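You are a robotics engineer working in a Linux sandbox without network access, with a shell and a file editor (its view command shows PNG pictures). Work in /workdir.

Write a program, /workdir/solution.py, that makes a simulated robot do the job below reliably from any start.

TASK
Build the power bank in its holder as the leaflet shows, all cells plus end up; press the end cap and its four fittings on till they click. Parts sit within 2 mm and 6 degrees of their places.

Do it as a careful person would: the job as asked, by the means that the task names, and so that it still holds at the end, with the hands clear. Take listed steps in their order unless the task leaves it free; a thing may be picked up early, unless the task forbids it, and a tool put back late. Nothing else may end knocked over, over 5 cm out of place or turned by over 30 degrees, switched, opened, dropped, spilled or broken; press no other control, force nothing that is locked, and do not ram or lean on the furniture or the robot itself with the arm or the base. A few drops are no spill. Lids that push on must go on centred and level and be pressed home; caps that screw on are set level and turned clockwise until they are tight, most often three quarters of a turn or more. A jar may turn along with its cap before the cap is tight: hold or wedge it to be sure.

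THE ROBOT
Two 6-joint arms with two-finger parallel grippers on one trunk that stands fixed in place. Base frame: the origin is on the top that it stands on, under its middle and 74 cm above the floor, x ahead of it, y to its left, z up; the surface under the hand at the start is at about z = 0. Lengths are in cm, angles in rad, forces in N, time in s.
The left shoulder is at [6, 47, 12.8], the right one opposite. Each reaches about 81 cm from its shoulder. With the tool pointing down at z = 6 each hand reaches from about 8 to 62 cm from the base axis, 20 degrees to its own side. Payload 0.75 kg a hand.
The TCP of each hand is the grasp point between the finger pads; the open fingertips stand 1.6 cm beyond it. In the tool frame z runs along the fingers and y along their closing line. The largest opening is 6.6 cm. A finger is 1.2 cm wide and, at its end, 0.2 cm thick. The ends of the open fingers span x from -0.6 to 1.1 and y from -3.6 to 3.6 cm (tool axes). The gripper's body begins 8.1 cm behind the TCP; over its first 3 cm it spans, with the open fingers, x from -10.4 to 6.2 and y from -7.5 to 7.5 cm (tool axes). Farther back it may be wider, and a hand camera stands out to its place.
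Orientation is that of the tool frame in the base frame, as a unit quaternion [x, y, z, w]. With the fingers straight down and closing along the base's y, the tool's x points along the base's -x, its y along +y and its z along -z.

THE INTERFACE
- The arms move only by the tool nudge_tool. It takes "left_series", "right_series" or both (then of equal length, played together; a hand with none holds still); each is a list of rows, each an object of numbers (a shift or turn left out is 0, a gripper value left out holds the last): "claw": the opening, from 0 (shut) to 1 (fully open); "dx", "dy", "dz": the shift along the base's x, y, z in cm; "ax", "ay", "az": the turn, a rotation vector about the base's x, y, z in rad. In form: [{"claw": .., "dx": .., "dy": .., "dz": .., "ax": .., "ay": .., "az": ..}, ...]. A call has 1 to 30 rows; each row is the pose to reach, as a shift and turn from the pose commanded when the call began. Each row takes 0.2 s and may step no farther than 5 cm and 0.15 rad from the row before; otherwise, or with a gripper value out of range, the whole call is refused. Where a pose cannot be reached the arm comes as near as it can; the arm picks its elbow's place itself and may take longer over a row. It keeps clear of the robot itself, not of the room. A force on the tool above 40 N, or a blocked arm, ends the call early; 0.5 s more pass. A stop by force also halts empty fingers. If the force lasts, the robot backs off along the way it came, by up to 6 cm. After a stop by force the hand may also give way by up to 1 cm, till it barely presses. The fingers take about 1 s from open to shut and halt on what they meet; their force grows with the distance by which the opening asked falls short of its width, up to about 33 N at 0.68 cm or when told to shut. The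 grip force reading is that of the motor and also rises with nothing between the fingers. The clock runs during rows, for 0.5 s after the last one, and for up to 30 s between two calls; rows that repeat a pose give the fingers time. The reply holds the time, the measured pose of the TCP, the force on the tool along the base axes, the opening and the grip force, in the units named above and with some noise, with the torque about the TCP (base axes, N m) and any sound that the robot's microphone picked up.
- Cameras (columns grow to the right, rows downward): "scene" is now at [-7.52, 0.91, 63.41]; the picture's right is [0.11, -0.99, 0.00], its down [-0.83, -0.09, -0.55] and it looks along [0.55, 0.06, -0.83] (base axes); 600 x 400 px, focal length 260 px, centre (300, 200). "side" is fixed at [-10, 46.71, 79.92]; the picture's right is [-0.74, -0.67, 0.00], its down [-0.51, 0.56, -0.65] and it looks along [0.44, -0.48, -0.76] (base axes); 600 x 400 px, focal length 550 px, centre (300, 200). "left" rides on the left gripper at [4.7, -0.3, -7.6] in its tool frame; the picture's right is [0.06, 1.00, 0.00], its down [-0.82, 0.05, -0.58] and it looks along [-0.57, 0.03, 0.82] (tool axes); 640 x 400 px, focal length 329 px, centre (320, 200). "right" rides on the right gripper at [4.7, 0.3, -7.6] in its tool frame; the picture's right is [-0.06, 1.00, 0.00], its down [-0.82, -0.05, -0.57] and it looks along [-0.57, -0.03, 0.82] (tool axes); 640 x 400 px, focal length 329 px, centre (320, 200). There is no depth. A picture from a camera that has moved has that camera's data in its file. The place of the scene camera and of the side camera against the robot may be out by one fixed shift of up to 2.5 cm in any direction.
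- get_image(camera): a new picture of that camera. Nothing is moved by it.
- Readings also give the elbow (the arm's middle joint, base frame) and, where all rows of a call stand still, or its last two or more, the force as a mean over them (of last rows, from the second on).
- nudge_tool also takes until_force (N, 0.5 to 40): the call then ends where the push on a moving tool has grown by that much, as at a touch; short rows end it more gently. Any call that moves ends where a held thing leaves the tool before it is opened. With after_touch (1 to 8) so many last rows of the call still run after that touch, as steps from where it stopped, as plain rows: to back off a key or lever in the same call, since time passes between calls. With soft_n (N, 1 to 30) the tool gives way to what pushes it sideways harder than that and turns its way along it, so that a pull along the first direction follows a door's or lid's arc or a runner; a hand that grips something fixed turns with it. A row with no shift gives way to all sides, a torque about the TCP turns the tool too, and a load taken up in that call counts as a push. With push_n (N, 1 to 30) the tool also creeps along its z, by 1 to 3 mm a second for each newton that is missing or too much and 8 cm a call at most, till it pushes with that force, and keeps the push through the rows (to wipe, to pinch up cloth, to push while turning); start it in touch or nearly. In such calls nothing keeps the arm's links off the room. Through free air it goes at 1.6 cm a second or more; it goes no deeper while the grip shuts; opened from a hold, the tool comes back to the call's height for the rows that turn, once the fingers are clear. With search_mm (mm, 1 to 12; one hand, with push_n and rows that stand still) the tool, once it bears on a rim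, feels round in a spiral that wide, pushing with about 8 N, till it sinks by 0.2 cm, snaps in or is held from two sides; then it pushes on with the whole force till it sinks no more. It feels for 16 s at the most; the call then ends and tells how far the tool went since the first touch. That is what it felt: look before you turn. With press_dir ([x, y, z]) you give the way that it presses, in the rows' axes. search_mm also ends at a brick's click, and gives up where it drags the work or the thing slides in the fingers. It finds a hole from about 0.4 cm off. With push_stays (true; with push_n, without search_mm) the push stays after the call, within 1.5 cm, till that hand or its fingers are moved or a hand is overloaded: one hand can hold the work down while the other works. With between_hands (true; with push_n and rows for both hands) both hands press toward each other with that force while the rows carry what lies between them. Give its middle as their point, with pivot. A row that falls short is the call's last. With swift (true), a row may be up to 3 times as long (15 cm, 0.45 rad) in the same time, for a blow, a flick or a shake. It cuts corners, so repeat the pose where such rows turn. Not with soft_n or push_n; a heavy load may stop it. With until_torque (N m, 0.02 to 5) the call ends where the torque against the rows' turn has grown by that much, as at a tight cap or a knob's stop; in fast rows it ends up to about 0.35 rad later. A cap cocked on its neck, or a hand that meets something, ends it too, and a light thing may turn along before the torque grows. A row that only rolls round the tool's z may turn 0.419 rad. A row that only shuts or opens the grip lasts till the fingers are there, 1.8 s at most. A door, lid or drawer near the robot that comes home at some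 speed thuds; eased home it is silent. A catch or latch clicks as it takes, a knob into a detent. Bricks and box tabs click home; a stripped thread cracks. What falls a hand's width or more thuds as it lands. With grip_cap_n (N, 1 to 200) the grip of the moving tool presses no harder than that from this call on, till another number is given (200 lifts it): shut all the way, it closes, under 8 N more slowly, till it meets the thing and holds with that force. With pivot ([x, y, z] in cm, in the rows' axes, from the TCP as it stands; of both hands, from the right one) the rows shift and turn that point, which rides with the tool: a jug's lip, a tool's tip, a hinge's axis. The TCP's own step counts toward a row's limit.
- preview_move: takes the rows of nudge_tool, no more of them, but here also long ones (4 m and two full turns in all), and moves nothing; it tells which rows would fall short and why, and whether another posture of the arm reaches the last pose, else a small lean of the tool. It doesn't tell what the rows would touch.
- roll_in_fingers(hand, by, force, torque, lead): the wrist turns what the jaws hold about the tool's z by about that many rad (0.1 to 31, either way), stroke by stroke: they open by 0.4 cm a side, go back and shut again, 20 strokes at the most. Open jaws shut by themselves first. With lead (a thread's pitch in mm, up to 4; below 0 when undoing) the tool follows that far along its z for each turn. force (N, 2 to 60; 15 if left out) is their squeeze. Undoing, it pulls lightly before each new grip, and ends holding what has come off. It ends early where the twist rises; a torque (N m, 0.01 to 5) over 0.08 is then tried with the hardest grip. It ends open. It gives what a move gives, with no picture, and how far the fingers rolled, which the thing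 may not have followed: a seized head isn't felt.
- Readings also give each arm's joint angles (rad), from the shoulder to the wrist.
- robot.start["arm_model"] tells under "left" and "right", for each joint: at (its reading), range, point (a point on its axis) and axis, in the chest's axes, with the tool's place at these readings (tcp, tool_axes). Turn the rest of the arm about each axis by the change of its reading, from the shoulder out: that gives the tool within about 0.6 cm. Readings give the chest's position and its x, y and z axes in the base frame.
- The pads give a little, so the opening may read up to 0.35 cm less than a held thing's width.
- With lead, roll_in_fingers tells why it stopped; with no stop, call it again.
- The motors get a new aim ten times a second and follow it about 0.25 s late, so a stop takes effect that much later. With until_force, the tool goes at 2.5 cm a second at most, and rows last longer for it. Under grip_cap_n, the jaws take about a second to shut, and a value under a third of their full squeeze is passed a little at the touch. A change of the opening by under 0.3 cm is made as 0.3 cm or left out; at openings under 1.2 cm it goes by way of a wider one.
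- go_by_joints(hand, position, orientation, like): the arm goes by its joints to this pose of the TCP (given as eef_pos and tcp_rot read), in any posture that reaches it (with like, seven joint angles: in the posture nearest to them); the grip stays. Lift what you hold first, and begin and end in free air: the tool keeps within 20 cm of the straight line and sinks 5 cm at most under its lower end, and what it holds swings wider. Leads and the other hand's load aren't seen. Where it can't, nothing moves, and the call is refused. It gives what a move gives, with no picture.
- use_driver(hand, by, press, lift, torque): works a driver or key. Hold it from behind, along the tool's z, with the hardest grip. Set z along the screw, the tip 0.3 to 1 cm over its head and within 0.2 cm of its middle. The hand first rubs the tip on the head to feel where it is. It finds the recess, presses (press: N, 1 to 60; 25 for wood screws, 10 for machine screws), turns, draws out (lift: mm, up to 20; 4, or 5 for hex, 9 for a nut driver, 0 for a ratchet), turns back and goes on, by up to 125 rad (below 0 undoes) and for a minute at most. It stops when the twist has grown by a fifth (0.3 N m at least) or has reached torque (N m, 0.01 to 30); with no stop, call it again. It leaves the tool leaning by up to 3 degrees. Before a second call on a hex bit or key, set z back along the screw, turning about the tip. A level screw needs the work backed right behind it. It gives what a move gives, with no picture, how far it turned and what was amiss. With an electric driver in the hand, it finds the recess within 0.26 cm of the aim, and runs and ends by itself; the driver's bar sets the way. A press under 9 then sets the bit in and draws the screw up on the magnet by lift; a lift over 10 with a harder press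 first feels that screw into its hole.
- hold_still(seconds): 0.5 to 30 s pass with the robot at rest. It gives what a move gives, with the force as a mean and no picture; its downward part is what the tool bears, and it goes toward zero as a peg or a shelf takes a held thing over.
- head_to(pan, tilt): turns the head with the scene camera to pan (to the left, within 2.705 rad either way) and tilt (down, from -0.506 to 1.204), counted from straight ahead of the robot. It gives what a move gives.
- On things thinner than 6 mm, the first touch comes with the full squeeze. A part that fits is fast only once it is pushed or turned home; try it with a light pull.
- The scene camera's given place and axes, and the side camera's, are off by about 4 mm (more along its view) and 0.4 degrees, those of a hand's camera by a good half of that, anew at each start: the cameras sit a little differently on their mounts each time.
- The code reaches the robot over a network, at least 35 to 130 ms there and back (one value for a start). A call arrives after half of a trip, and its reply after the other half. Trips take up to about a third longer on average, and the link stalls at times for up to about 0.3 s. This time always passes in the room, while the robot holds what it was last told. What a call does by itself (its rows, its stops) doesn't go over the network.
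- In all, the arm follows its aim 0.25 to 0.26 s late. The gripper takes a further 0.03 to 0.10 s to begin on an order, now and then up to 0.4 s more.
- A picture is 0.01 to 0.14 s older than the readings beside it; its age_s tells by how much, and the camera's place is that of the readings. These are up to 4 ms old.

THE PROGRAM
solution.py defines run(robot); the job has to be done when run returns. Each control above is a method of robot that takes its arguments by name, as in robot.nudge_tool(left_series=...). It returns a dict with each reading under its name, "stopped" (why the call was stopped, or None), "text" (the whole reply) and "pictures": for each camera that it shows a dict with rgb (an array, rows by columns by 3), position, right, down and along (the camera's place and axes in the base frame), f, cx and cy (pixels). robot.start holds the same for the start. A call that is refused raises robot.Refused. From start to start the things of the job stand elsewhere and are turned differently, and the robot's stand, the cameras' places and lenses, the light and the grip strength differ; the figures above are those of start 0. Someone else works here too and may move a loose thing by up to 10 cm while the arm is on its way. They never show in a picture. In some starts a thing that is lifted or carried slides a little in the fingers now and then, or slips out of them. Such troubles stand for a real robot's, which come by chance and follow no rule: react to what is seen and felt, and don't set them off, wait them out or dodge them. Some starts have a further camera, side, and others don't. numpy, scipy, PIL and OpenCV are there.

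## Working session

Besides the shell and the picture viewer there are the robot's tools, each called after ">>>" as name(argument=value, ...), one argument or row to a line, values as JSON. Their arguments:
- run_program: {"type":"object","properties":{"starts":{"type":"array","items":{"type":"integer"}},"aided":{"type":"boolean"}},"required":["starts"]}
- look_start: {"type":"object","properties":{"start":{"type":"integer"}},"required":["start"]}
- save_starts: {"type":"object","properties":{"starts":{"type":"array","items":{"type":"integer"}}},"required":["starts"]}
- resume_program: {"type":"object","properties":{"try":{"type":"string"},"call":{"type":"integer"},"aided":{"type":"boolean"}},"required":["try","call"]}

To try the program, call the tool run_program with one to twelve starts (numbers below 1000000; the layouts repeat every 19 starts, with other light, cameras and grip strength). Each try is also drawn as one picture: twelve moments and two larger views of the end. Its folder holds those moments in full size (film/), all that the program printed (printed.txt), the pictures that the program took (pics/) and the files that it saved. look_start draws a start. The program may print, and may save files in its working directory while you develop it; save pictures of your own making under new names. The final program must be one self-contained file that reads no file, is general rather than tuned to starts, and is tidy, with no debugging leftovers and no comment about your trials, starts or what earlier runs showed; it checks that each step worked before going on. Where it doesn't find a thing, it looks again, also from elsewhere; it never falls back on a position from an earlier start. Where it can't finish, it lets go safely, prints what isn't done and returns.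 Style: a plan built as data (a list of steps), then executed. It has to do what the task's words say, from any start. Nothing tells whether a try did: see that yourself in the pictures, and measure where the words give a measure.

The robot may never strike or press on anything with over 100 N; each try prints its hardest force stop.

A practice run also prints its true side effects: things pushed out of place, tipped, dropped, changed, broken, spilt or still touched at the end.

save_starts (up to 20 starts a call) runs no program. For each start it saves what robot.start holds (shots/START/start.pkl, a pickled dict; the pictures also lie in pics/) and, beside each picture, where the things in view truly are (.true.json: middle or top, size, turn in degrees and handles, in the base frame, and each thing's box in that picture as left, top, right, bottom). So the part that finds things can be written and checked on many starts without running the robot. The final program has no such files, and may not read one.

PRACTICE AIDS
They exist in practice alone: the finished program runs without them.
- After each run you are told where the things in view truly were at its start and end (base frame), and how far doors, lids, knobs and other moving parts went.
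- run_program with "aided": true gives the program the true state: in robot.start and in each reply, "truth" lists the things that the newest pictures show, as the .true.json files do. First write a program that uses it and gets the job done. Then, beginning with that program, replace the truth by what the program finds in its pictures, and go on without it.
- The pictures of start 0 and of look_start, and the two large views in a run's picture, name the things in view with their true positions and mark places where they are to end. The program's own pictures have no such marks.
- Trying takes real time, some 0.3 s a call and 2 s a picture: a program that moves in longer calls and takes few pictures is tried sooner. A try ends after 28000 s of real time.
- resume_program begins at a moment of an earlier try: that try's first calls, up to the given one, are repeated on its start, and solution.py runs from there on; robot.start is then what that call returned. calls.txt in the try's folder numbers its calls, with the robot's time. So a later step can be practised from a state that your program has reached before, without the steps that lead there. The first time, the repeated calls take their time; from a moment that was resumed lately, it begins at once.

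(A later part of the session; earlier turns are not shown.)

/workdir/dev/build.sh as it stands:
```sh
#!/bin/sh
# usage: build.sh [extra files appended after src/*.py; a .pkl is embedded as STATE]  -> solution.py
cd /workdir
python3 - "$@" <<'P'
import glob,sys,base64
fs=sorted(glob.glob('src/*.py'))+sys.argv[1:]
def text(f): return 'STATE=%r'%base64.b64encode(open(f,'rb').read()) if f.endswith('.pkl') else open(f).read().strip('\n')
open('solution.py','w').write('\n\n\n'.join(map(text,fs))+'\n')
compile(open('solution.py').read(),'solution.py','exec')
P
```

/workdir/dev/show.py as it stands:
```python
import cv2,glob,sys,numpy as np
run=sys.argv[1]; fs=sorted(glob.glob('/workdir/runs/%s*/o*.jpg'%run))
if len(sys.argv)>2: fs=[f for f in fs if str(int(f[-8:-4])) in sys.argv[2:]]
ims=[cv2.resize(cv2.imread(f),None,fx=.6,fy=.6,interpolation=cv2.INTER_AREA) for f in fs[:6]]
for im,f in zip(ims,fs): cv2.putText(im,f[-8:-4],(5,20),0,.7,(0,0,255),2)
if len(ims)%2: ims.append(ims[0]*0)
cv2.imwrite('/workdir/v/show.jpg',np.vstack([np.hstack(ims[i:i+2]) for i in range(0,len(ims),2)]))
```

>>> resume_program(
  try="runs/052_start162",
  call=481,
)

```text
start 162: the program ran to its end; ended at 756 s after 78 calls; force stops 0; side effects: none; picture: runs/056_start162/film.png
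truly, at the start (base frame, cm): purple cell middle [7.9, 21.4, 0.9], turned 92.0 degrees; purple cell middle [7.9, 18.0, 0.9], turned -93.0 degrees; purple cell middle [5.1, -13.3, 3.3], turned 132.0 degrees; purple cell middle [22.9, 24.9, 3.6], turned -45.0 degrees; purple cell middle [22.0, 16.0, 3.9], turned -90.0 degrees; purple cell middle [22.0, 11.8, 3.9], turned -90.0 degrees; orange cell spacer middle [25.3, 29.2, 1.0], turned -2.0 degrees; contact strip middle [35.8, 23.5, 1.1], turned -92.0 degrees; green charge board middle [29.8, 7.5, 1.4], turned -88.0 degrees; charge gauge middle [35.8, 7.5, 1.3], turned -90.0 degrees; blue aluminium sleeve middle [34.7, -20.8, 3.8], turned -69.0 degrees; white end cap middle [27.8, -21.5, 1.5], turned -90.0 degrees; rubber port cover middle [20.5, -25.6, 0.9], turned -74.0 degrees; rubber port cover middle [16.2, -18.8, 0.9], turned 167.0 degrees; red power button middle [16.8, -12.2, 0.9], turned -10.0 degrees; yellow torch lens middle [10.0, -6.3, 0.6], turned 32.0 degrees
truly, at the end (base frame, cm): purple cell middle [20.4, 1.5, 4.7], turned 161.0 degrees; purple cell middle [20.3, 3.5, 4.7], turned 146.0 degrees; purple cell middle [20.3, -4.6, 4.7], turned 107.0 degrees; purple cell middle [20.3, -6.6, 4.7], turned -70.0 degrees; purple cell middle [20.3, -2.6, 4.7], turned -114.0 degrees; purple cell middle [20.3, -0.6, 4.7], turned -114.0 degrees; orange cell spacer middle [25.3, 29.2, 1.0], turned -2.0 degrees; contact strip middle [35.8, 23.5, 1.1], turned -92.0 degrees; green charge board middle [29.8, 7.5, 1.4], turned -88.0 degrees; charge gauge middle [35.8, 7.5, 1.3], turned -90.0 degrees; blue aluminium sleeve middle [34.7, -20.8, 3.8], turned -69.0 degrees; white end cap middle [27.8, -21.5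, 1.5], turned -90.0 degrees; rubber port cover middle [20.5, -25.6, 0.9], turned -74.0 degrees; rubber port cover middle [16.2, -18.8, 0.9], turned 167.0 degrees; red power button middle [16.8, -12.2, 0.9], turned -10.0 degrees; yellow torch lens middle [10.0, -6.3, 0.6], turned 32.0 degrees
done
```

```bash
cd /workdir && grep -v "stops so far\|locate\|creep" runs/056_start162/log.txt | cut -c1-200
```

```text
STEP 5 cell 482 time 467 cpu 1
  POLES [484] tilt 90 [[None], [1.03]]
 PICK 484 cell left [ 6.67 26.81  0.91] tilt 90 gap 1.4 tool z [ 0.72 -0.19 -0.66]
  POLES [486, 488, 491] tilt 91 [[None, None, None], [None, None, None]]
  jaws [-0.3 -0.1 -0.7] mm [ 0.2  0.1 -0. ] deg w 1.69
  grip 499 True agree 0.64 moved [0.1 0.4 0.1] mm [ 0.3  0.8 -0.4] deg w 1.68
  tips in part [4.79 5.53]
 SETDOWN 499 cell [ 5. 12.  0.]
  grip 502 True agree 0.63 moved [0.  0.1 0.1] mm [-0.2 -0.8  0.1] deg w 1.68
  SINK 510 from [-0.3 -0.7  6.6] mm [0.3 0.1 0.1] deg rests -0.18 owed 0.17 now [-0.3 -0.7 -1.8] mm [0.3 0.2 0.7] deg
  jaws [ 0.   0.6 -0.4] mm [ 0.2 -0.1 -0.2] deg w 3.38
 PICK 513 cell left [ 4.97 11.91  3.25] tilt 0 gap 1.4 tool z [-0.08 -0.16 -0.98]
  POLES [515, 517, 520] tilt 0 [[3.75, 8.65, 13.74], [None, None, None]]
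  jaws [0. 0. 0.] mm [0. 0. 0.] deg w 1.68
  grip 528 True agree 0.99 moved [-0.1  0.1 -0.1] mm [-0.8  0.1  0.2] deg w 1.68
  tips in part [4.66 4.85]
  grip 530 True agree 0.94 moved [ 0.2 -0.1  0.1] mm [ 0.1 -0.5 -0. ] deg w 1.68
  grip 532 True agree 0.84 moved [0.1 0.1 0. ] mm [-0.1 -0.2  0. ] deg w 1.68
  grip 535 True agree 0.87 moved [-0.1  0.  -0. ] mm [0.1 0.4 0. ] deg w 1.68
  UNUSED 535
  SINK 552 from [ 0.1 -0.  22.5] mm [0.1 0.1 0.3] deg rests -0.08 owed 0.47 now [ 0.1 -1.  -0.8] mm [-0.2 -0.   0.4] deg
  jaws [-0.1  0.1 -0.2] mm [-0.   0.   0.1] deg w 2.68
RESULT cell True [-0.1 -0.  -0.4] mm [ 0.  -0.3  0.1] deg
SAVED s5.pkl call 559
PRINT 559 done
```

```bash
cd /workdir && rm -rf keep/src_057 && cp -r src keep/src_057 && dev/build.sh dev/hooks.py && echo built
```

```text
built
```

>>> run_program(
  starts=[167,168,169,170,171,172,173,174],
)

```text
start 167: the program ran to its end; ended at 1219 s after 1007 calls; force stops 0; side effects: none; picture: runs/057_start167/film.png
truly, at the start (base frame, cm): purple cell middle [22.3, 22.7, 3.6], turned 161.0 degrees; purple cell middle [17.6, 15.9, 0.9], turned 92.0 degrees; purple cell middle [22.4, -2.4, 3.6], turned -174.0 degrees; purple cell middle [49.7, 23.7, 3.6], turned 166.0 degrees; purple cell middle [32.0, 16.0, 3.9], turned -90.0 degrees; purple cell middle [32.0, 11.8, 3.9], turned -90.0 degrees; orange cell spacer middle [37.0, 27.3, 1.0], turned 167.0 degrees; contact strip middle [45.8, 23.5, 1.1], turned -92.0 degrees; green charge board middle [39.8, 7.5, 1.4], turned -88.0 degrees; charge gauge middle [45.8, 7.5, 1.3], turned -90.0 degrees; blue aluminium sleeve middle [47.3, -15.3, 3.8], turned -108.0 degrees; white end cap middle [37.8, -21.5, 1.5], turned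 -90.0 degrees; rubber port cover middle [14.9, -1.1, 0.6], turned 118.0 degrees; rubber port cover middle [12.9, -19.8, 0.6], turned -120.0 degrees; red power button middle [27.9, -17.6, 0.9], turned 136.0 degrees; yellow torch lens middle [23.9, -8.6, 0.9], turned -115.0 degrees
truly, at the end (base frame, cm): purple cell middle [30.3, -0.6, 4.7], turned 137.0 degrees; purple cell middle [30.3, 3.6, 4.7], turned -147.0 degrees; purple cell middle [30.3, -6.6, 4.7], turned -168.0 degrees; purple cell middle [30.3, 1.5, 4.7], turned 112.0 degrees; purple cell middle [30.3, -2.5, 4.7], turned -112.0 degrees; purple cell middle [30.3, -4.7, 4.7], turned -117.0 degrees; orange cell spacer middle [30.4, -1.6, 8.0], turned 90.0 degrees; contact strip middle [30.3, -1.6, 8.3], turned -90.0 degrees; green charge board middle [30.4, -1.5, 8.9], turned -90.0 degrees; charge gauge middle [30.4, -2.3, 8.9], turned -90.0 degrees; blue aluminium sleeve middle [30.3, -1.5, 6.0], turned -90.0 degrees; white end cap middle [30.3, -1.5, 9.9], turned -90.0 degrees; rubber port cover middle [30.3, 2.9, 10.5], turned 90.0 degrees; rubber port cover middle [30.3, 0.5, 10.5], turned -91.0 degrees; red power button middle [30.3, -4.8, 10.5], turned 142.0 degrees; yellow torch lens middle [30.3, -6.5, 10.5], turned -52.0 degrees
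The power bank is built.

start 168: the program ran to its end; ended at 1222 s after 1015 calls; force stops 0; side effects: none; picture: runs/057_start168/film.png
truly, at the start (base frame, cm): purple cell middle [26.6, 20.2, 3.9], turned -90.0 degrees; purple cell middle [12.4, 17.5, 3.3], turned 155.0 degrees; purple cell middle [22.5, 4.4, 3.6], turned -107.0 degrees; purple cell middle [53.6, 27.2, 0.9], turned -89.0 degrees; purple cell middle [32.0, 16.0, 3.9], turned -90.0 degrees; purple cell middle [32.0, 11.8, 3.9], turned -90.0 degrees; orange cell spacer middle [32.8, 26.9, 1.0], turned 179.0 degrees; contact strip middle [45.8, 23.5, 1.1], turned -92.0 degrees; green charge board middle [39.8, 7.5, 1.4], turned -88.0 degrees; charge gauge middle [45.8, 7.5, 1.3], turned -90.0 degrees; blue aluminium sleeve middle [45.3, -21.5, 3.8], turned -92.0 degrees; white end cap middle [37.8, -21.5, 1.5], turned -90.0 degrees; rubber port cover middle [24.4, -25.2, 0.9], turned 84.0 degrees; rubber port cover middle [24.2, -21.1, 0.9], turned 133.0 degrees; red power button middle [20.9, -8.1, 0.6], turned -28.0 degrees; yellow torch lens middle [19.2, 5.7, 0.6], turned 110.0 degrees
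truly, at the end (base frame, cm): purple cell middle [30.3, -2.5, 4.7], turned -113.0 degrees; purple cell middle [30.3, 1.6, 4.7], turned 160.0 degrees; purple cell middle [30.3, -6.6, 4.7], turned -101.0 degrees; purple cell middle [30.3, 3.7, 4.7], turned 70.0 degrees; purple cell middle [30.3, -0.5, 4.7], turned -113.0 degrees; purple cell middle [30.3, -4.6, 4.7], turned -113.0 degrees; orange cell spacer middle [30.3, -1.5, 8.0], turned 90.0 degrees; contact strip middle [30.3, -1.4, 8.3], turned -89.0 degrees; green charge board middle [30.3, -1.4, 8.9], turned -90.0 degrees; charge gauge middle [30.3, -2.2, 8.9], turned -89.0 degrees; blue aluminium sleeve middle [30.3, -1.5, 6.0], turned -89.0 degrees; white end cap middle [30.3, -1.5, 9.9], turned -89.0 degrees; rubber port cover middle [30.2, 2.9, 10.5], turned 90.0 degrees; rubber port cover middle [30.3, 0.5, 10.5], turned 91.0 degrees; red power button middle [30.3, -4.8, 10.5], turned 10.0 degrees; yellow torch lens middle [30.4, -6.5, 10.5], turned 118.0 degrees
The power bank is built.

start 169: the program ran to its end; ended at 1105 s after 964 calls; force stops 0; side effects: none; picture: runs/057_start169/film.png
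truly, at the start (base frame, cm): purple cell middle [10.9, 21.5, 3.3], turned 100.0 degrees; purple cell middle [5.7, 11.3, 3.3], turned -149.0 degrees; purple cell middle [13.9, -4.5, 3.6], turned -110.0 degrees; purple cell middle [17.4, 29.7, 3.6], turned -156.0 degrees; purple cell middle [22.0, 16.0, 3.9], turned -90.0 degrees; purple cell middle [22.0, 11.8, 3.9], turned -90.0 degrees; orange cell spacer middle [27.2, 24.5, 1.0], turned 83.0 degrees; contact strip middle [35.8, 23.5, 1.1], turned -92.0 degrees; green charge board middle [29.8, 7.5, 1.4], turned -88.0 degrees; charge gauge middle [35.8, 7.5, 1.3], turned -90.0 degrees; blue aluminium sleeve middle [35.3, -21.5, 3.8], turned -92.0 degrees; white end cap middle [27.8, -21.5, 1.5], turned -90.0 degrees; rubber port cover middle [11.9, -19.8, 0.9], turned 138.0 degrees; rubber port cover middle [12.1, -15.0, 0.9], turned 137.0 degrees; red power button middle [15.0, -23.9, 0.9], turned -76.0 degrees; yellow torch lens middle [16.7, -17.6, 0.9], turned 11.0 degrees
truly, at the end (base frame, cm): purple cell middle [20.3, 1.5, 4.7], turned 169.0 degrees; purple cell middle [20.3, -4.7, 4.7], turned -138.0 degrees; purple cell middle [20.3, -6.7, 4.7], turned -103.0 degrees; purple cell middle [20.3, 3.5, 4.7], turned -89.0 degrees; purple cell middle [20.3, -2.6, 4.7], turned -113.0 degrees; purple cell middle [20.3, -0.6, 4.7], turned -112.0 degrees; orange cell spacer middle [20.3, -1.6, 8.0], turned 90.0 degrees; contact strip middle [20.2, -1.6, 8.3], turned -90.0 degrees; green charge board middle [20.2, -1.6, 8.9], turned -90.0 degrees; charge gauge middle [20.2, -2.4, 8.9], turned -90.0 degrees; blue aluminium sleeve middle [20.3, -1.6, 6.0], turned -89.0 degrees; white end cap middle [20.3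, -1.6, 9.9], turned -89.0 degrees; rubber port cover middle [20.2, 2.8, 10.5], turned 92.0 degrees; rubber port cover middle [20.3, 0.4, 10.5], turned 91.0 degrees; red power button middle [20.3, -4.9, 10.5], turned -69.0 degrees; yellow torch lens middle [20.4, -6.6, 10.5], turned 17.0 degrees
The power bank is built.

start 170: the program ran to its end; ended at 1224 s after 994 calls; force stops 0; side effects: none; picture: runs/057_start170/film.png
truly, at the start (base frame, cm): purple cell middle [22.5, 20.5, 3.6], turned -54.0 degrees; purple cell middle [12.7, 14.3, 3.3], turned 128.0 degrees; purple cell middle [17.1, -0.3, 3.3], turned 57.0 degrees; purple cell middle [47.6, 32.0, 3.6], turned -130.0 degrees; purple cell middle [32.0, 16.0, 3.9], turned -90.0 degrees; purple cell middle [32.0, 11.8, 3.9], turned -90.0 degrees; orange cell spacer middle [41.3, 29.6, 1.0], turned 81.0 degrees; contact strip middle [45.8, 23.5, 1.1], turned -92.0 degrees; green charge board middle [39.8, 7.5, 1.4], turned -88.0 degrees; charge gauge middle [45.8, 7.5, 1.3], turned -90.0 degrees; blue aluminium sleeve middle [49.0, -9.7, 3.8], turned 90.0 degrees; white end cap middle [37.8, -21.5, 1.5], turned -90.0 degrees; rubber port cover middle [20.9, -10.8, 0.6], turned -94.0 degrees; rubber port cover middle [22.1, 3.2, 0.9], turned -94.0 degrees; red power button middle [15.9, 6.9, 0.6], turned 95.0 degrees; yellow torch lens middle [12.3, -1.0, 0.6], turned -127.0 degrees
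truly, at the end (base frame, cm): purple cell middle [30.3, 3.6, 4.7], turned -78.0 degrees; purple cell middle [30.3, -0.5, 4.7], turned 134.0 degrees; purple cell middle [30.3, -6.6, 4.7], turned 62.0 degrees; purple cell middle [30.3, -2.5, 4.7], turned 175.0 degrees; purple cell middle [30.3, -4.5, 4.7], turned -115.0 degrees; purple cell middle [30.3, 1.6, 4.7], turned -113.0 degrees; orange cell spacer middle [30.3, -1.5, 8.0], turned 90.0 degrees; contact strip middle [30.3, -1.5, 8.3], turned -90.0 degrees; green charge board middle [30.3, -1.4, 8.9], turned -90.0 degrees; charge gauge middle [30.3, -2.3, 8.9], turned -90.0 degrees; blue aluminium sleeve middle [30.3, -1.4, 6.0], turned 90.0 degrees; white end cap middle [30.3, -1.4, 9.9], turned -90.0 degrees; rubber port cover middle [30.3, 3.0, 10.5], turned -90.0 degrees; rubber port cover middle [30.3, 0.6, 10.5], turned -89.0 degrees; red power button middle [30.3, -4.7, 10.5], turned 101.0 degrees; yellow torch lens middle [30.3, -6.4, 10.5], turned -151.0 degrees
The power bank is built.

start 171: the program ran to its end; ended at 1420 s after 1207 calls; force stops 0; side effects: none; picture: runs/057_start171/film.png
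truly, at the start (base frame, cm): purple cell middle [17.3, 20.2, 0.9], turned 93.0 degrees; purple cell middle [6.2, 8.7, 3.3], turned -2.0 degrees; purple cell middle [22.1, 12.0, 3.6], turned 53.0 degrees; purple cell middle [53.1, 27.0, 0.9], turned -90.0 degrees; purple cell middle [32.0, 16.0, 3.9], turned -90.0 degrees; purple cell middle [32.0, 11.8, 3.9], turned -90.0 degrees; orange cell spacer middle [33.1, 31.6, 1.0], turned -105.0 degrees; contact strip middle [45.8, 23.5, 1.1], turned -92.0 degrees; green charge board middle [39.8, 7.5, 1.4], turned -88.0 degrees; charge gauge middle [45.8, 7.5, 1.3], turned -90.0 degrees; blue aluminium sleeve middle [42.8, -7.0, 3.8], turned -66.0 degrees; white end cap middle [37.8, -21.5, 1.5], turned -90.0 degrees; rubber port cover middle [20.4, 4.5, 0.9], turned -1.0 degrees; rubber port cover middle [17.5, -0.7, 0.6], turned -4.0 degrees; red power button middle [27.9, -20.4, 0.9], turned -126.0 degrees; yellow torch lens middle [23.5, -3.5, 0.9], turned -32.0 degrees
truly, at the end (base frame, cm): purple cell middle [30.4, 3.6, 4.7], turned -129.0 degrees; purple cell middle [30.3, -0.5, 4.7], turned 5.0 degrees; purple cell middle [30.3, -2.5, 4.7], turned 59.0 degrees; purple cell middle [30.3, 1.6, 4.7], turned -164.0 degrees; purple cell middle [30.3, -4.6, 4.7], turned -114.0 degrees; purple cell middle [30.3, -6.6, 4.7], turned -113.0 degrees; orange cell spacer middle [30.4, -1.5, 8.0], turned -90.0 degrees; contact strip middle [30.4, -1.5, 8.3], turned -90.0 degrees; green charge board middle [30.4, -1.5, 8.9], turned -90.0 degrees; charge gauge middle [30.4, -2.3, 8.9], turned -90.0 degrees; blue aluminium sleeve middle [30.3, -1.4, 6.0], turned -90.0 degrees; white end cap middle [30.3, -1.4, 9.9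], turned -90.0 degrees; rubber port cover middle [30.3, 0.6, 10.5], turned -90.0 degrees; rubber port cover middle [30.3, 3.0, 10.5], turned 91.0 degrees; red power button middle [30.3, -4.7, 10.5], turned -91.0 degrees; yellow torch lens middle [30.3, -6.4, 10.5], turned 62.0 degrees
The power bank is built.

start 172: the program ran to its end; ended at 1252 s after 1054 calls; force stops 0; side effects: none; picture: runs/057_start172/film.png
truly, at the start (base frame, cm): purple cell middle [14.9, 21.9, 3.3], turned 129.0 degrees; purple cell middle [18.1, 19.8, 0.9], turned 99.0 degrees; purple cell middle [26.6, 16.8, 3.9], turned -90.0 degrees; purple cell middle [43.8, 41.5, 0.9], turned -4.0 degrees; purple cell middle [32.0, 21.0, 3.9], turned -90.0 degrees; purple cell middle [32.0, 16.8, 3.9], turned -90.0 degrees; orange cell spacer middle [33.5, 37.1, 1.0], turned -36.0 degrees; contact strip middle [45.8, 28.5, 1.1], turned -92.0 degrees; green charge board middle [39.8, 12.5, 1.4], turned -88.0 degrees; charge gauge middle [45.8, 12.5, 1.3], turned -90.0 degrees; blue aluminium sleeve middle [44.6, -12.7, 3.8], turned -115.0 degrees; white end cap middle [37.8, -16.5, 1.5], turned -90.0 degrees; rubber port cover middle [22.0, -9.3, 0.9], turned -102.0 degrees; rubber port cover middle [26.3, -17.3, 0.9], turned 107.0 degrees; red power button middle [20.8, -17.8, 0.6], turned -90.0 degrees; power bank base middle [30.3, 3.5, 2.3], turned -90.0 degrees
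truly, at the end (base frame, cm): purple cell middle [30.3, 4.5, 4.7], turned 166.0 degrees; purple cell middle [30.3, 6.6, 4.7], turned 114.0 degrees; purple cell middle [30.3, -1.6, 4.7], turned -113.0 degrees; purple cell middle [30.3, 8.6, 4.7], turned 122.0 degrees; purple cell middle [30.3, 2.5, 4.7], turned -114.0 degrees; purple cell middle [30.3, 0.4, 4.7], turned -114.0 degrees; orange cell spacer middle [30.3, 3.5, 8.0], turned -90.0 degrees; contact strip middle [30.3, 3.5, 8.3], turned -90.0 degrees; green charge board middle [30.3, 3.6, 8.9], turned -90.0 degrees; blue aluminium sleeve middle [30.3, 3.5, 6.0], turned -90.0 degrees; white end cap middle [30.3, 3.5, 9.9], turned -90.0 degrees; rubber port cover middle [30.3, 7.9, 10.5], turned -90.0 degrees; rubber port cover middle [30.3, 5.5, 10.5], turned 90.0 degrees; red power button middle [30.3, 0.2, 10.5], turned -84.0 degrees; yellow torch lens middle [30.3, -1.5, 10.5], turned -161.0 degrees; red phone middle [35.1, -61.0, 6.7], turned -90.0 degrees
The power bank is built.

start 173: the program ran to its end; ended at 960 s after 815 calls; force stops 0; side effects: pb sleeve is still touched; picture: runs/057_start173/film.png
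truly, at the start (base frame, cm): purple cell middle [26.6, 20.2, 3.9], turned -90.0 degrees; purple cell middle [18.2, 15.3, 0.9], turned 89.0 degrees; purple cell middle [19.5, 6.9, 3.3], turned 161.0 degrees; purple cell middle [49.2, 21.9, 3.6], turned -107.0 degrees; purple cell middle [32.0, 16.0, 3.9], turned -90.0 degrees; purple cell middle [32.0, 11.8, 3.9], turned -90.0 degrees; orange cell spacer middle [25.2, 25.6, 1.0], turned 8.0 degrees; contact strip middle [45.8, 23.5, 1.1], turned -92.0 degrees; green charge board middle [39.8, 7.5, 1.4], turned -88.0 degrees; charge gauge middle [45.8, 7.5, 1.3], turned -90.0 degrees; blue aluminium sleeve middle [44.0, -9.6, 3.8], turned -89.0 degrees; white end cap middle [37.8, -21.5, 1.5], turned -90.0 degrees; rubber port cover middle [13.9, -23.9, 0.6], turned 63.0 degrees; rubber port cover middle [26.2, -19.2, 0.9], turned -81.0 degrees; red power button middle [27.4, -26.2, 0.9], turned 174.0 degrees; yellow torch lens middle [19.2, -12.9, 0.6], turned 11.0 degrees
truly, at the end (base frame, cm): purple cell middle [30.4, -4.6, 4.7], turned -115.0 degrees; purple cell middle [30.3, 3.6, 4.7], turned -132.0 degrees; purple cell middle [30.4, -6.6, 4.7], turned 170.0 degrees; purple cell middle [30.3, 1.6, 4.7], turned -162.0 degrees; purple cell middle [30.4, -0.5, 4.7], turned -114.0 degrees; purple cell middle [30.4, -2.5, 4.7], turned -116.0 degrees; orange cell spacer middle [23.6, -3.8, 1.5], turned -80.0 degrees; contact strip middle [24.0, -3.7, 1.2], turned -81.0 degrees; green charge board middle [24.8, -3.2, 0.7], turned -83.0 degrees; charge gauge middle [24.9, -4.1, 0.6], turned -82.0 degrees; blue aluminium sleeve middle [23.8, -44.5, 22.2], turned -179.0 degrees; white end cap middle [37.8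, -21.5, 1.5], turned -90.0 degrees; rubber port cover middle [13.9, -23.9, 0.6], turned 63.0 degrees; rubber port cover middle [26.2, -19.2, 0.9], turned -81.0 degrees; red power button middle [27.4, -26.2, 0.9], turned 174.0 degrees; yellow torch lens middle [19.2, -12.9, 0.6], turned 11.0 degrees
the place for the sleeve cannot be seen; trying again
there is no room to put the sleeve down; trying again
there is no room to put the sleeve down; trying again
there is no room to put the sleeve down; trying again
there is no room to put the sleeve down; trying again
there is no room to put the sleeve down; trying again
there is no room to put the sleeve down; trying again
there is no room to put the sleeve down; trying again
Stopped: too many tries have failed.  Not done: sleeve, end cap, red button, yellow lens, port cover, port cover.

start 174: the program ran to its end; ended at 1243 s after 1042 calls; force stops 0; side effects: none; picture: runs/057_start174/film.png
truly, at the start (base frame, cm): purple cell middle [16.6, 20.2, 3.9], turned -90.0 degrees; purple cell middle [9.8, 8.4, 3.3], turned -138.0 degrees; purple cell middle [7.8, -6.3, 3.3], turned -46.0 degrees; purple cell middle [18.2, 30.7, 3.6], turned -168.0 degrees; purple cell middle [22.0, 16.0, 3.9], turned -90.0 degrees; purple cell middle [22.0, 11.8, 3.9], turned -90.0 degrees; orange cell spacer middle [29.8, 23.5, 1.0], turned -88.0 degrees; contact strip middle [35.8, 23.5, 1.1], turned -92.0 degrees; green charge board middle [29.8, 7.5, 1.4], turned -88.0 degrees; charge gauge middle [35.8, 7.5, 1.3], turned -90.0 degrees; blue aluminium sleeve middle [35.3, -10.1, 3.8], turned 78.0 degrees; white end cap middle [27.8, -21.5, 1.5], turned -90.0 degrees; rubber port cover middle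 [14.1, -1.3, 0.9], turned 127.0 degrees; rubber port cover middle [13.6, -11.6, 0.9], turned 31.0 degrees; red power button middle [2.9, -16.0, 0.6], turned 97.0 degrees; yellow torch lens middle [-0.2, -16.2, 0.6], turned -71.0 degrees
truly, at the end (base frame, cm): purple cell middle [20.3, -0.5, 4.7], turned -82.0 degrees; purple cell middle [20.3, -6.6, 4.7], turned -133.0 degrees; purple cell middle [20.3, 1.6, 4.7], turned -40.0 degrees; purple cell middle [20.3, 3.6, 4.7], turned -71.0 degrees; purple cell middle [20.3, -4.5, 4.7], turned -114.0 degrees; purple cell middle [20.3, -2.5, 4.7], turned -114.0 degrees; orange cell spacer middle [20.3, -1.5, 8.0], turned -90.0 degrees; contact strip middle [20.3, -1.4, 8.3], turned -90.0 degrees; green charge board middle [20.3, -1.4, 8.9], turned -90.0 degrees; charge gauge middle [20.3, -2.2, 8.9], turned -89.0 degrees; blue aluminium sleeve middle [20.3, -1.4, 6.0], turned 91.0 degrees; white end cap middle [20.3, -1.5, 9.9], turned -89.0 degrees; rubber port cover middle [20.3, 0.5, 10.5], turned 91.0 degrees; rubber port cover middle [20.2, 2.9, 10.5], turned 91.0 degrees; red power button middle [20.3, -4.8, 10.5], turned 43.0 degrees; yellow torch lens middle [20.4, -6.5, 10.5], turned -95.0 degrees
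The power bank is built.
```

```bash
cd /workdir && sed -n '/STEP 10/,$p' runs/057_start173/log.txt | grep -v "stops so far" | cut -c1-190 | head -120
```

```text
STEP 10 sleeve 734 time 790 cpu 87
 PICK 734 sleeve right [44.23 -8.69  3.81] tilt 0 gap 1.4 tool z [-0.    0.17 -0.99]
  locate 737 sleeve agree 0.81 moved [ 0.4 -0.8 -0.5] mm [ 0.  -0.4  0. ] deg at [44.27 -8.78  0.21] tilt 0.5
  locate 737 sleeve agree 0.81 moved [ 0.3 -0.8 -0.5] mm [ 0.  -0.4  0. ] deg at [44.27 -8.78  0.21] tilt 0.5
  locate 739 sleeve agree 0.73 moved [0.2 0.4 0.1] mm [ 0.2  0.4 -0. ] deg at [44.29 -8.74  0.22] tilt 0.1
  locate 739 sleeve agree 0.75 moved [-0.4  0.   0. ] mm [0.  0.3 0. ] deg at [44.25 -8.74  0.23] tilt 0.2
  locate 739 sleeve agree 0.74 moved [ 0.1  0.5 -0.6] mm [-0.   0.1 -0. ] deg at [44.27 -8.75  0.24] tilt 0.1
  locate 742 sleeve agree 0.78 moved [-0.2 -0.3  0.3] mm [-0.1 -0.  -0. ] deg at [44.25 -8.78  0.27] tilt 0.2
   creep 743 T z 8.57 err [-0.1  0.  -1.3] mm [-0.1 -0.2  0. ] deg F [3.5, 1.0, 5.6]
   creep 744   z 7.87 err [0.2 1.  1. ] mm [-0.  -0.4  0.1] deg F [1.7, 0.8, 5.8]
   creep 745   z 7.32 err [ 0.3 -0.9  0.8] mm [-0.2 -0.4  0.5] deg F [2.4, 2.2, 5.1]
   creep 746   z 6.87 err [ 0.5 -0.3 -0.7] mm [-0.2 -0.4  0.4] deg F [0.9, -0.2, 5.0]
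  jaws [0.1 0.2 0.2] mm [-0.1  0.1 -0.2] deg w 2.83
  grip 750 True agree 0.87 moved [ 0.1 -0.  -0.4] mm [ 0.   0.1 -0. ] deg w 2.83
  tips in part [5.12 5.3 ]
  grip 752 True agree 0.91 moved [-0.4  0.   0.2] mm [-0. -0. -0.] deg w 2.83
  locate 752 spacer agree 0.73 moved [ 0.2  0.1 -0. ] mm [ 0.   0.  -0.2] deg at [30.59 -0.76  7.33] tilt 0.1
  grip 754 True agree 0.77 moved [ 0.   0.  -0.3] mm [-0.1  0.3  0.1] deg w 2.83
  locate 754 spacer agree 0.60 moved [-0.7 -0.4  0.3] mm [0. 0. 0.] deg at [30.52 -0.8   7.36] tilt 0.1
  locate 754 spacer agree 0.62 moved [-0.8 -0.4  0.3] mm [0.  0.  0.1] deg at [30.52 -0.8   7.36] tilt 0.1
  locate 754 spacer agree 0.63 moved [-0.8 -0.4  0.3] mm [0.  0.  0.1] deg at [30.51 -0.81  7.36] tilt 0.1
  grip 757 True agree 0.84 moved [ 0.1 -0.   0.2] mm [-0.  -0.2 -0.1] deg w 2.83
  locate 757 spacer agree 0.66 moved [ 0.5 -0.6  0.1] mm [-0.   0.   0.3] deg at [30.57 -0.87  7.36] tilt 0.1
  locate 757 spacer agree 0.66 moved [ 0.5 -0.7  0.1] mm [-0.   0.   0.3] deg at [30.57 -0.87  7.36] tilt 0.1
  locate 757 spacer agree 0.66 moved [ 0.5 -0.7  0.1] mm [-0.   0.   0.3] deg at [30.57 -0.87  7.36] tilt 0.1
   creep 758 T z 16.88 err [2.5 0.  1. ] mm [ 0.3 -0.3 -0.1] deg F [4.2, 5.4, 4.6]
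   creep 759   z 16.48 err [0.6 1.  3.7] mm [ 0.4 -0.3  0.1] deg F [1.5, 1.9, 1.2]
   creep 760   z 16.18 err [0.  0.1 1.1] mm [ 0.1 -0.3  0. ] deg F [4.8, 6.2, 4.5]
   creep 761   z 15.93 err [-0.3  0.1 -1.1] mm [ 0.1 -0.2 -0. ] deg F [5.1, 6.4, 4.1]
   creep 762   z 15.68 err [ 0.3 -0.7 -0.6] mm [ 0.  -0.4  0.3] deg F [3.7, 7.6, 5.2]
   creep 765 T z 16.88 err [ 0.6 -0.3  1.8] mm [ 0.1 -0.1  0.3] deg F [1.4, 1.9, 4.7]
   creep 766 T z 16.48 err [-0.4  0.6 -0.3] mm [-0.1  0.  -0.3] deg F [-1.4, -2.9, 1.5]
   creep 767 T z 16.18 err [-0.4  0.4 -1.8] mm [-0.1 -0.   0.2] deg F [8.6, 14.6, 3.4]
   creep 768 T z 15.93 err [ 0.7 -0.2 -0.8] mm [-0.   0.1  0.3] deg F [9.9, 15.3, 2.8]
   creep 769   z 15.68 err [ 0.5 -0.1 -0.7] mm [-0.   0.1  0.3] deg F [10.0, 14.6, 2.9]
   creep 772 T z 16.88 err [ 0.5 -0.5 -0.8] mm [-0.1  0.   0.4] deg F [11.6, 18.4, 3.5]
   creep 773 T z 16.48 err [ 1.3 -0.2  0.1] mm [-0.  -0.2 -0.2] deg F [12.5, 17.8, 4.2]
   creep 774   z 16.18 err [ 0.2 -0.3 -0.3] mm [-0.1 -0.2  0. ] deg F [11.3, 19.1, 2.4]
   creep 775   z 15.93 err [0.4 0.5 1.2] mm [ 0.1 -0.3  0.1] deg F [11.0, 16.8, 3.5]
   creep 776   z 15.68 err [-0.3 -0.9 -1.8] mm [-0.3 -0.2  0.1] deg F [11.8, 18.7, 2.3]
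   creep 779 T z 16.88 err [ 0.1 -0.5 -1.1] mm [ 0.2  0.3 -0.1] deg F [5.9, 9.0, 4.9]
   creep 780   z 16.48 err [-0.8  1.   0.8] mm [0.4 0.2 0.1] deg F [4.8, 5.1, 4.9]
   creep 781   z 16.18 err [0.1 0.5 1. ] mm [0.4 0.2 0.2] deg F [3.5, 6.2, 4.1]
   creep 782   z 15.93 err [ 0.5 -1.2 -2.3] mm [0.1 0.3 0.2] deg F [4.1, 8.5, 4.6]
   creep 783   z 15.68 err [-0.8 -0.5 -1.7] mm [0.2 0.3 0.2] deg F [5.7, 6.9, 3.4]
   creep 786 T z 16.88 err [-1.4  0.8 -2. ] mm [0.3 0.2 0.2] deg F [2.4, 4.8, 5.0]
   creep 787   z 16.48 err [-0.4 -0.2 -0.5] mm [0.2 0.3 0.3] deg F [3.3, 4.2, 4.8]
   creep 788 T z 16.18 err [ 0.7 -1.1  0.9] mm [-0.1 -0.2 -0.3] deg F [-0.4, -1.8, 0.8]
   creep 789 T z 15.93 err [0.1 0.  1.5] mm [0.  0.1 0.3] deg F [-2.1, -1.7, 3.4]
   creep 790   z 15.68 err [0.3 0.6 1.2] mm [0.2 0.1 0.4] deg F [1.5, 2.8, 4.3]
   creep 791   z 15.60 err [-0.  -0.3 -1.5] mm [-0.1  0.2  0.5] deg F [1.8, 3.2, 5.4]
   creep 792   z 15.25 err [0.6 0.4 1.3] mm [0.2 0.1 0.4] deg F [3.5, 2.5, 6.4]
   creep 793   z 15.18 err [0.3 0.9 1.5] mm [0.2 0.2 0.4] deg F [2.3, 2.4, 7.2]
   creep 794   z 15.13 err [-2.6  1.3 -0.5] mm [0.2 0.7 0.5] deg F [2.5, 5.5, 7.3]
   creep 795   z 14.87 err [-2.8  2.   1.4] mm [0.5 0.6 0.5] deg F [5.7, 11.2, 13.5]
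   creep 796   z 14.81 err [-3.1  2.   1.7] mm [0.6 0.6 0.5] deg F [5.0, 11.9, 15.9]
   creep 797   z 14.78 err [-3.   2.4  1.9] mm [1.1 0.6 0.7] deg F [4.9, 14.1, 16.1]
  SINK 797 from [ 0.3  0.6 67.2] mm [0.2 0.1 0.4] deg rests 5.88 owed 0.49 now [-3.   2.4 58.8] mm [1.1 0.6 0.7] deg
  grip 801 True agree 0.86 moved [-0.4  0.   0. ] mm [ -0.1 -10.   -0.5] deg w 2.83
  locate 801 spacer agree 0.20 moved [-1.1 -0.6 -0.1] mm [ 0.  -0.  -0.2] deg at [30.46 -0.93  7.35] tilt 0.1
  locate 801 spacer agree 0.21 moved [-1.4  4.4  0.1] mm [ 0.  -0.  -0.1] deg at [30.43 -0.43  7.37] tilt 0.1
  locate 801 spacer agree 0.23 moved [-1.6 12.8  0.1] mm [ 0. -0.  0.] deg at [30.42  0.42  7.37] tilt 0.1
  UNUSED 801
  grip 803 True agree 0.77 moved [-0.  -0.  -0.1] mm [0.  0.3 0. ] deg w 2.83
  locate 803 spacer agree 0.09 moved [-0.1 -0.6 -0. ] mm [-0.   0.  -0.1] deg at [30.57 -0.93  7.36] tilt 0.1
  locate 803 spacer agree 0.20 moved [ 6.  -4.3 -0. ] mm [-0. -0.  0.] deg at [31.18 -1.29  7.36] tilt 0.1
  locate 803 spacer agree 0.16 moved [ 6.4 -3.2 -0. ] mm [-0. -0.  0.] deg at [31.21 -1.19  7.36] tilt 0.1
  UNUSED 803
  grip 806 True agree 0.77 moved [ 0.1 -0.   0.1] mm [-0.  -0.2 -0. ] deg w 2.83
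  locate 806 spacer agree 0.15 moved [ 0.7 -0.5 -0.1] mm [-0.   0.  -0.3] deg at [30.64 -0.91  7.35] tilt 0.1
  locate 806 spacer agree 0.16 moved [1.8 2.4 0.1] mm [ 0.  -0.  -0.2] deg at [30.75 -0.63  7.37] tilt 0.1
  locate 806 spacer agree 0.14 moved [1.8 1.8 0.1] mm [ 0.   0.  -0.2] deg at [30.75 -0.69  7.37] tilt 0.1
  UNUSED 806
PRINT 806 the place for the sleeve cannot be seen; trying again
PRINT 807 there is no room to put the sleeve down; trying again
PRINT 808 there is no room to put the sleeve down; trying again
PRINT 809 there is no room to put the sleeve down; trying again
PRINT 810 there is no room to put the sleeve down; trying again
PRINT 811 there is no room to put the sleeve down; trying again
PRINT 812 there is no room to put the sleeve down; trying again
PRINT 813 there is no room to put the sleeve down; trying again
Traceback (most recent call last):
  File "solution.py", line 2244, in _
    try: r=old(self,step)
           ~~~^^^^^^^^^^^
  File "solution.py", line 2045, in do
    raise Trouble('too many tries have failed')
<run_path>.Trouble: too many tries have failed

PRINT 813 Stopped: too many tries have failed.  Not done: sleeve, end cap, red button, yellow lens, port cover, port cover.
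```

```bash
cd /workdir && python dev/show.py 057_start173 752 754 757 801 && grep -n "RESULT\|SINK" runs/057_start173/log.txt | cut -c1-170 | tail -22; ls runs/057_start173/film
```

```text
123:  SINK 166 from [-0.7 -0.2 23.2] mm [-0.3  0.3 -0. ] deg rests -0.10 owed 0.51 now [ 1.2  2.2 -1. ] mm [ 0.7 -0.2  0.4] deg
129:RESULT cell True [ 0.2 -0.9  1.1] mm [-0.2 -0.3 -0. ] deg
180:  SINK 227 from [-0.2  0.5 20.2] mm [ 0.2 -0.   0.3] deg rests -0.14 owed 0.52 now [ 0.7 -0.8 -1.4] mm [-0.7 -0.7  0.2] deg
186:RESULT cell True [-0.2  0.8  0.2] mm [ 0.4 -0.2 -0. ] deg
235:  SINK 285 from [-0.5 -0.3 22.2] mm [ 0.4  0.  -0.1] deg rests -0.03 owed 0.43 now [ 0.4 -1.  -0.3] mm [-0.1 -0.3 -0.2] deg
241:RESULT cell True [-0.3  1.   0.6] mm [ 0.3  0.  -0. ] deg
290:  SINK 341 from [-0.2 -0.2 22. ] mm [-0.6 -0.6  0.4] deg rests 0.10 owed 0.40 now [-0.1 -1.8  1. ] mm [-2.4 -1.2 -0.2] deg
296:RESULT cell True [-0.5  0.8  0.3] mm [ 0.4  0.1 -0. ] deg
352:  SINK 408 from [-0.5  0.2 21.8] mm [ 0.  -0.2  0. ] deg rests -0.08 owed 0.49 now [ 0.6 -1.4 -0.8] mm [-0.3 -0.3  0. ] deg
358:RESULT cell True [-0.6  0.3 -0.1] mm [ 0.5  0.5 -0. ] deg
388:  SINK 443 from [ 1.2 -1.8  7.4] mm [-0.3 -0.4 -0.3] deg rests -0.08 owed 0.22 now [ 0.1 -0.5 -0.8] mm [-0.6 -0.3 -0.1] deg
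440:  SINK 492 from [ 0.2 -0.4 22.5] mm [-0.2  0.2  0.2] deg rests -0.13 owed 0.37 now [ 0.5 -1.6 -1.3] mm [-2.3 -0.6  0.2] deg
446:RESULT cell True [-0.3  1.   0.3] mm [ 0.4  0.1 -0. ] deg
487:  SINK 541 from [ 0.1 -0.2  7.6] mm [-0.1  0.1 -0. ] deg rests -0.18 owed 0.50 now [ 0.5 -1.3 -1.8] mm [-0.7 -0.3 -0.2] deg
493:RESULT spacer True [-0.   0.3 -0.2] mm [-0.2  0.1  0.1] deg
546:  SINK 608 from [ 0.  -0.3  6.8] mm [-0.6 -0.2  0.2] deg rests 0.04 owed 0.50 now [ 0.6 -1.1  0.4] mm [-1.4 -0.5  0.2] deg
552:RESULT contact strip True [-0.1 -0.   0.8] mm [-1.8  0.3  0.1] deg
597:  SINK 663 from [-0.1  0.3  7.3] mm [-0.1  0.2  0.1] deg rests -0.12 owed 0.51 now [ 0.1 -0.7 -1.2] mm [-1.1 -0.1 -0.1] deg
603:RESULT board True [-0.   0.2  0.4] mm [-0.7  0.1  0.1] deg
653:  SINK 727 from [-0.2  0.3  4.2] mm [ 0.  -0.4  0.1] deg rests -0.05 owed 0.45 now [ 0.7 -1.3 -0.5] mm [-0.4 -0.5  0.2] deg
659:RESULT gauge True [ 0.2 -0.3  0.4] mm [-0.  -0.2  0.4] deg
718:  SINK 797 from [ 0.3  0.6 67.2] mm [0.2 0.1 0.4] deg rests 5.88 owed 0.49 now [-3.   2.4 58.8] mm [1.1 0.6 0.7] deg
00_0s.png
01_41s.png
02_86s.png
03_110s.png
04_164s.png
05_242s.png
06_336s.png
07_461s.png
08_631s.png
09_738s.png
10_861s.png
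11_960s.png
```

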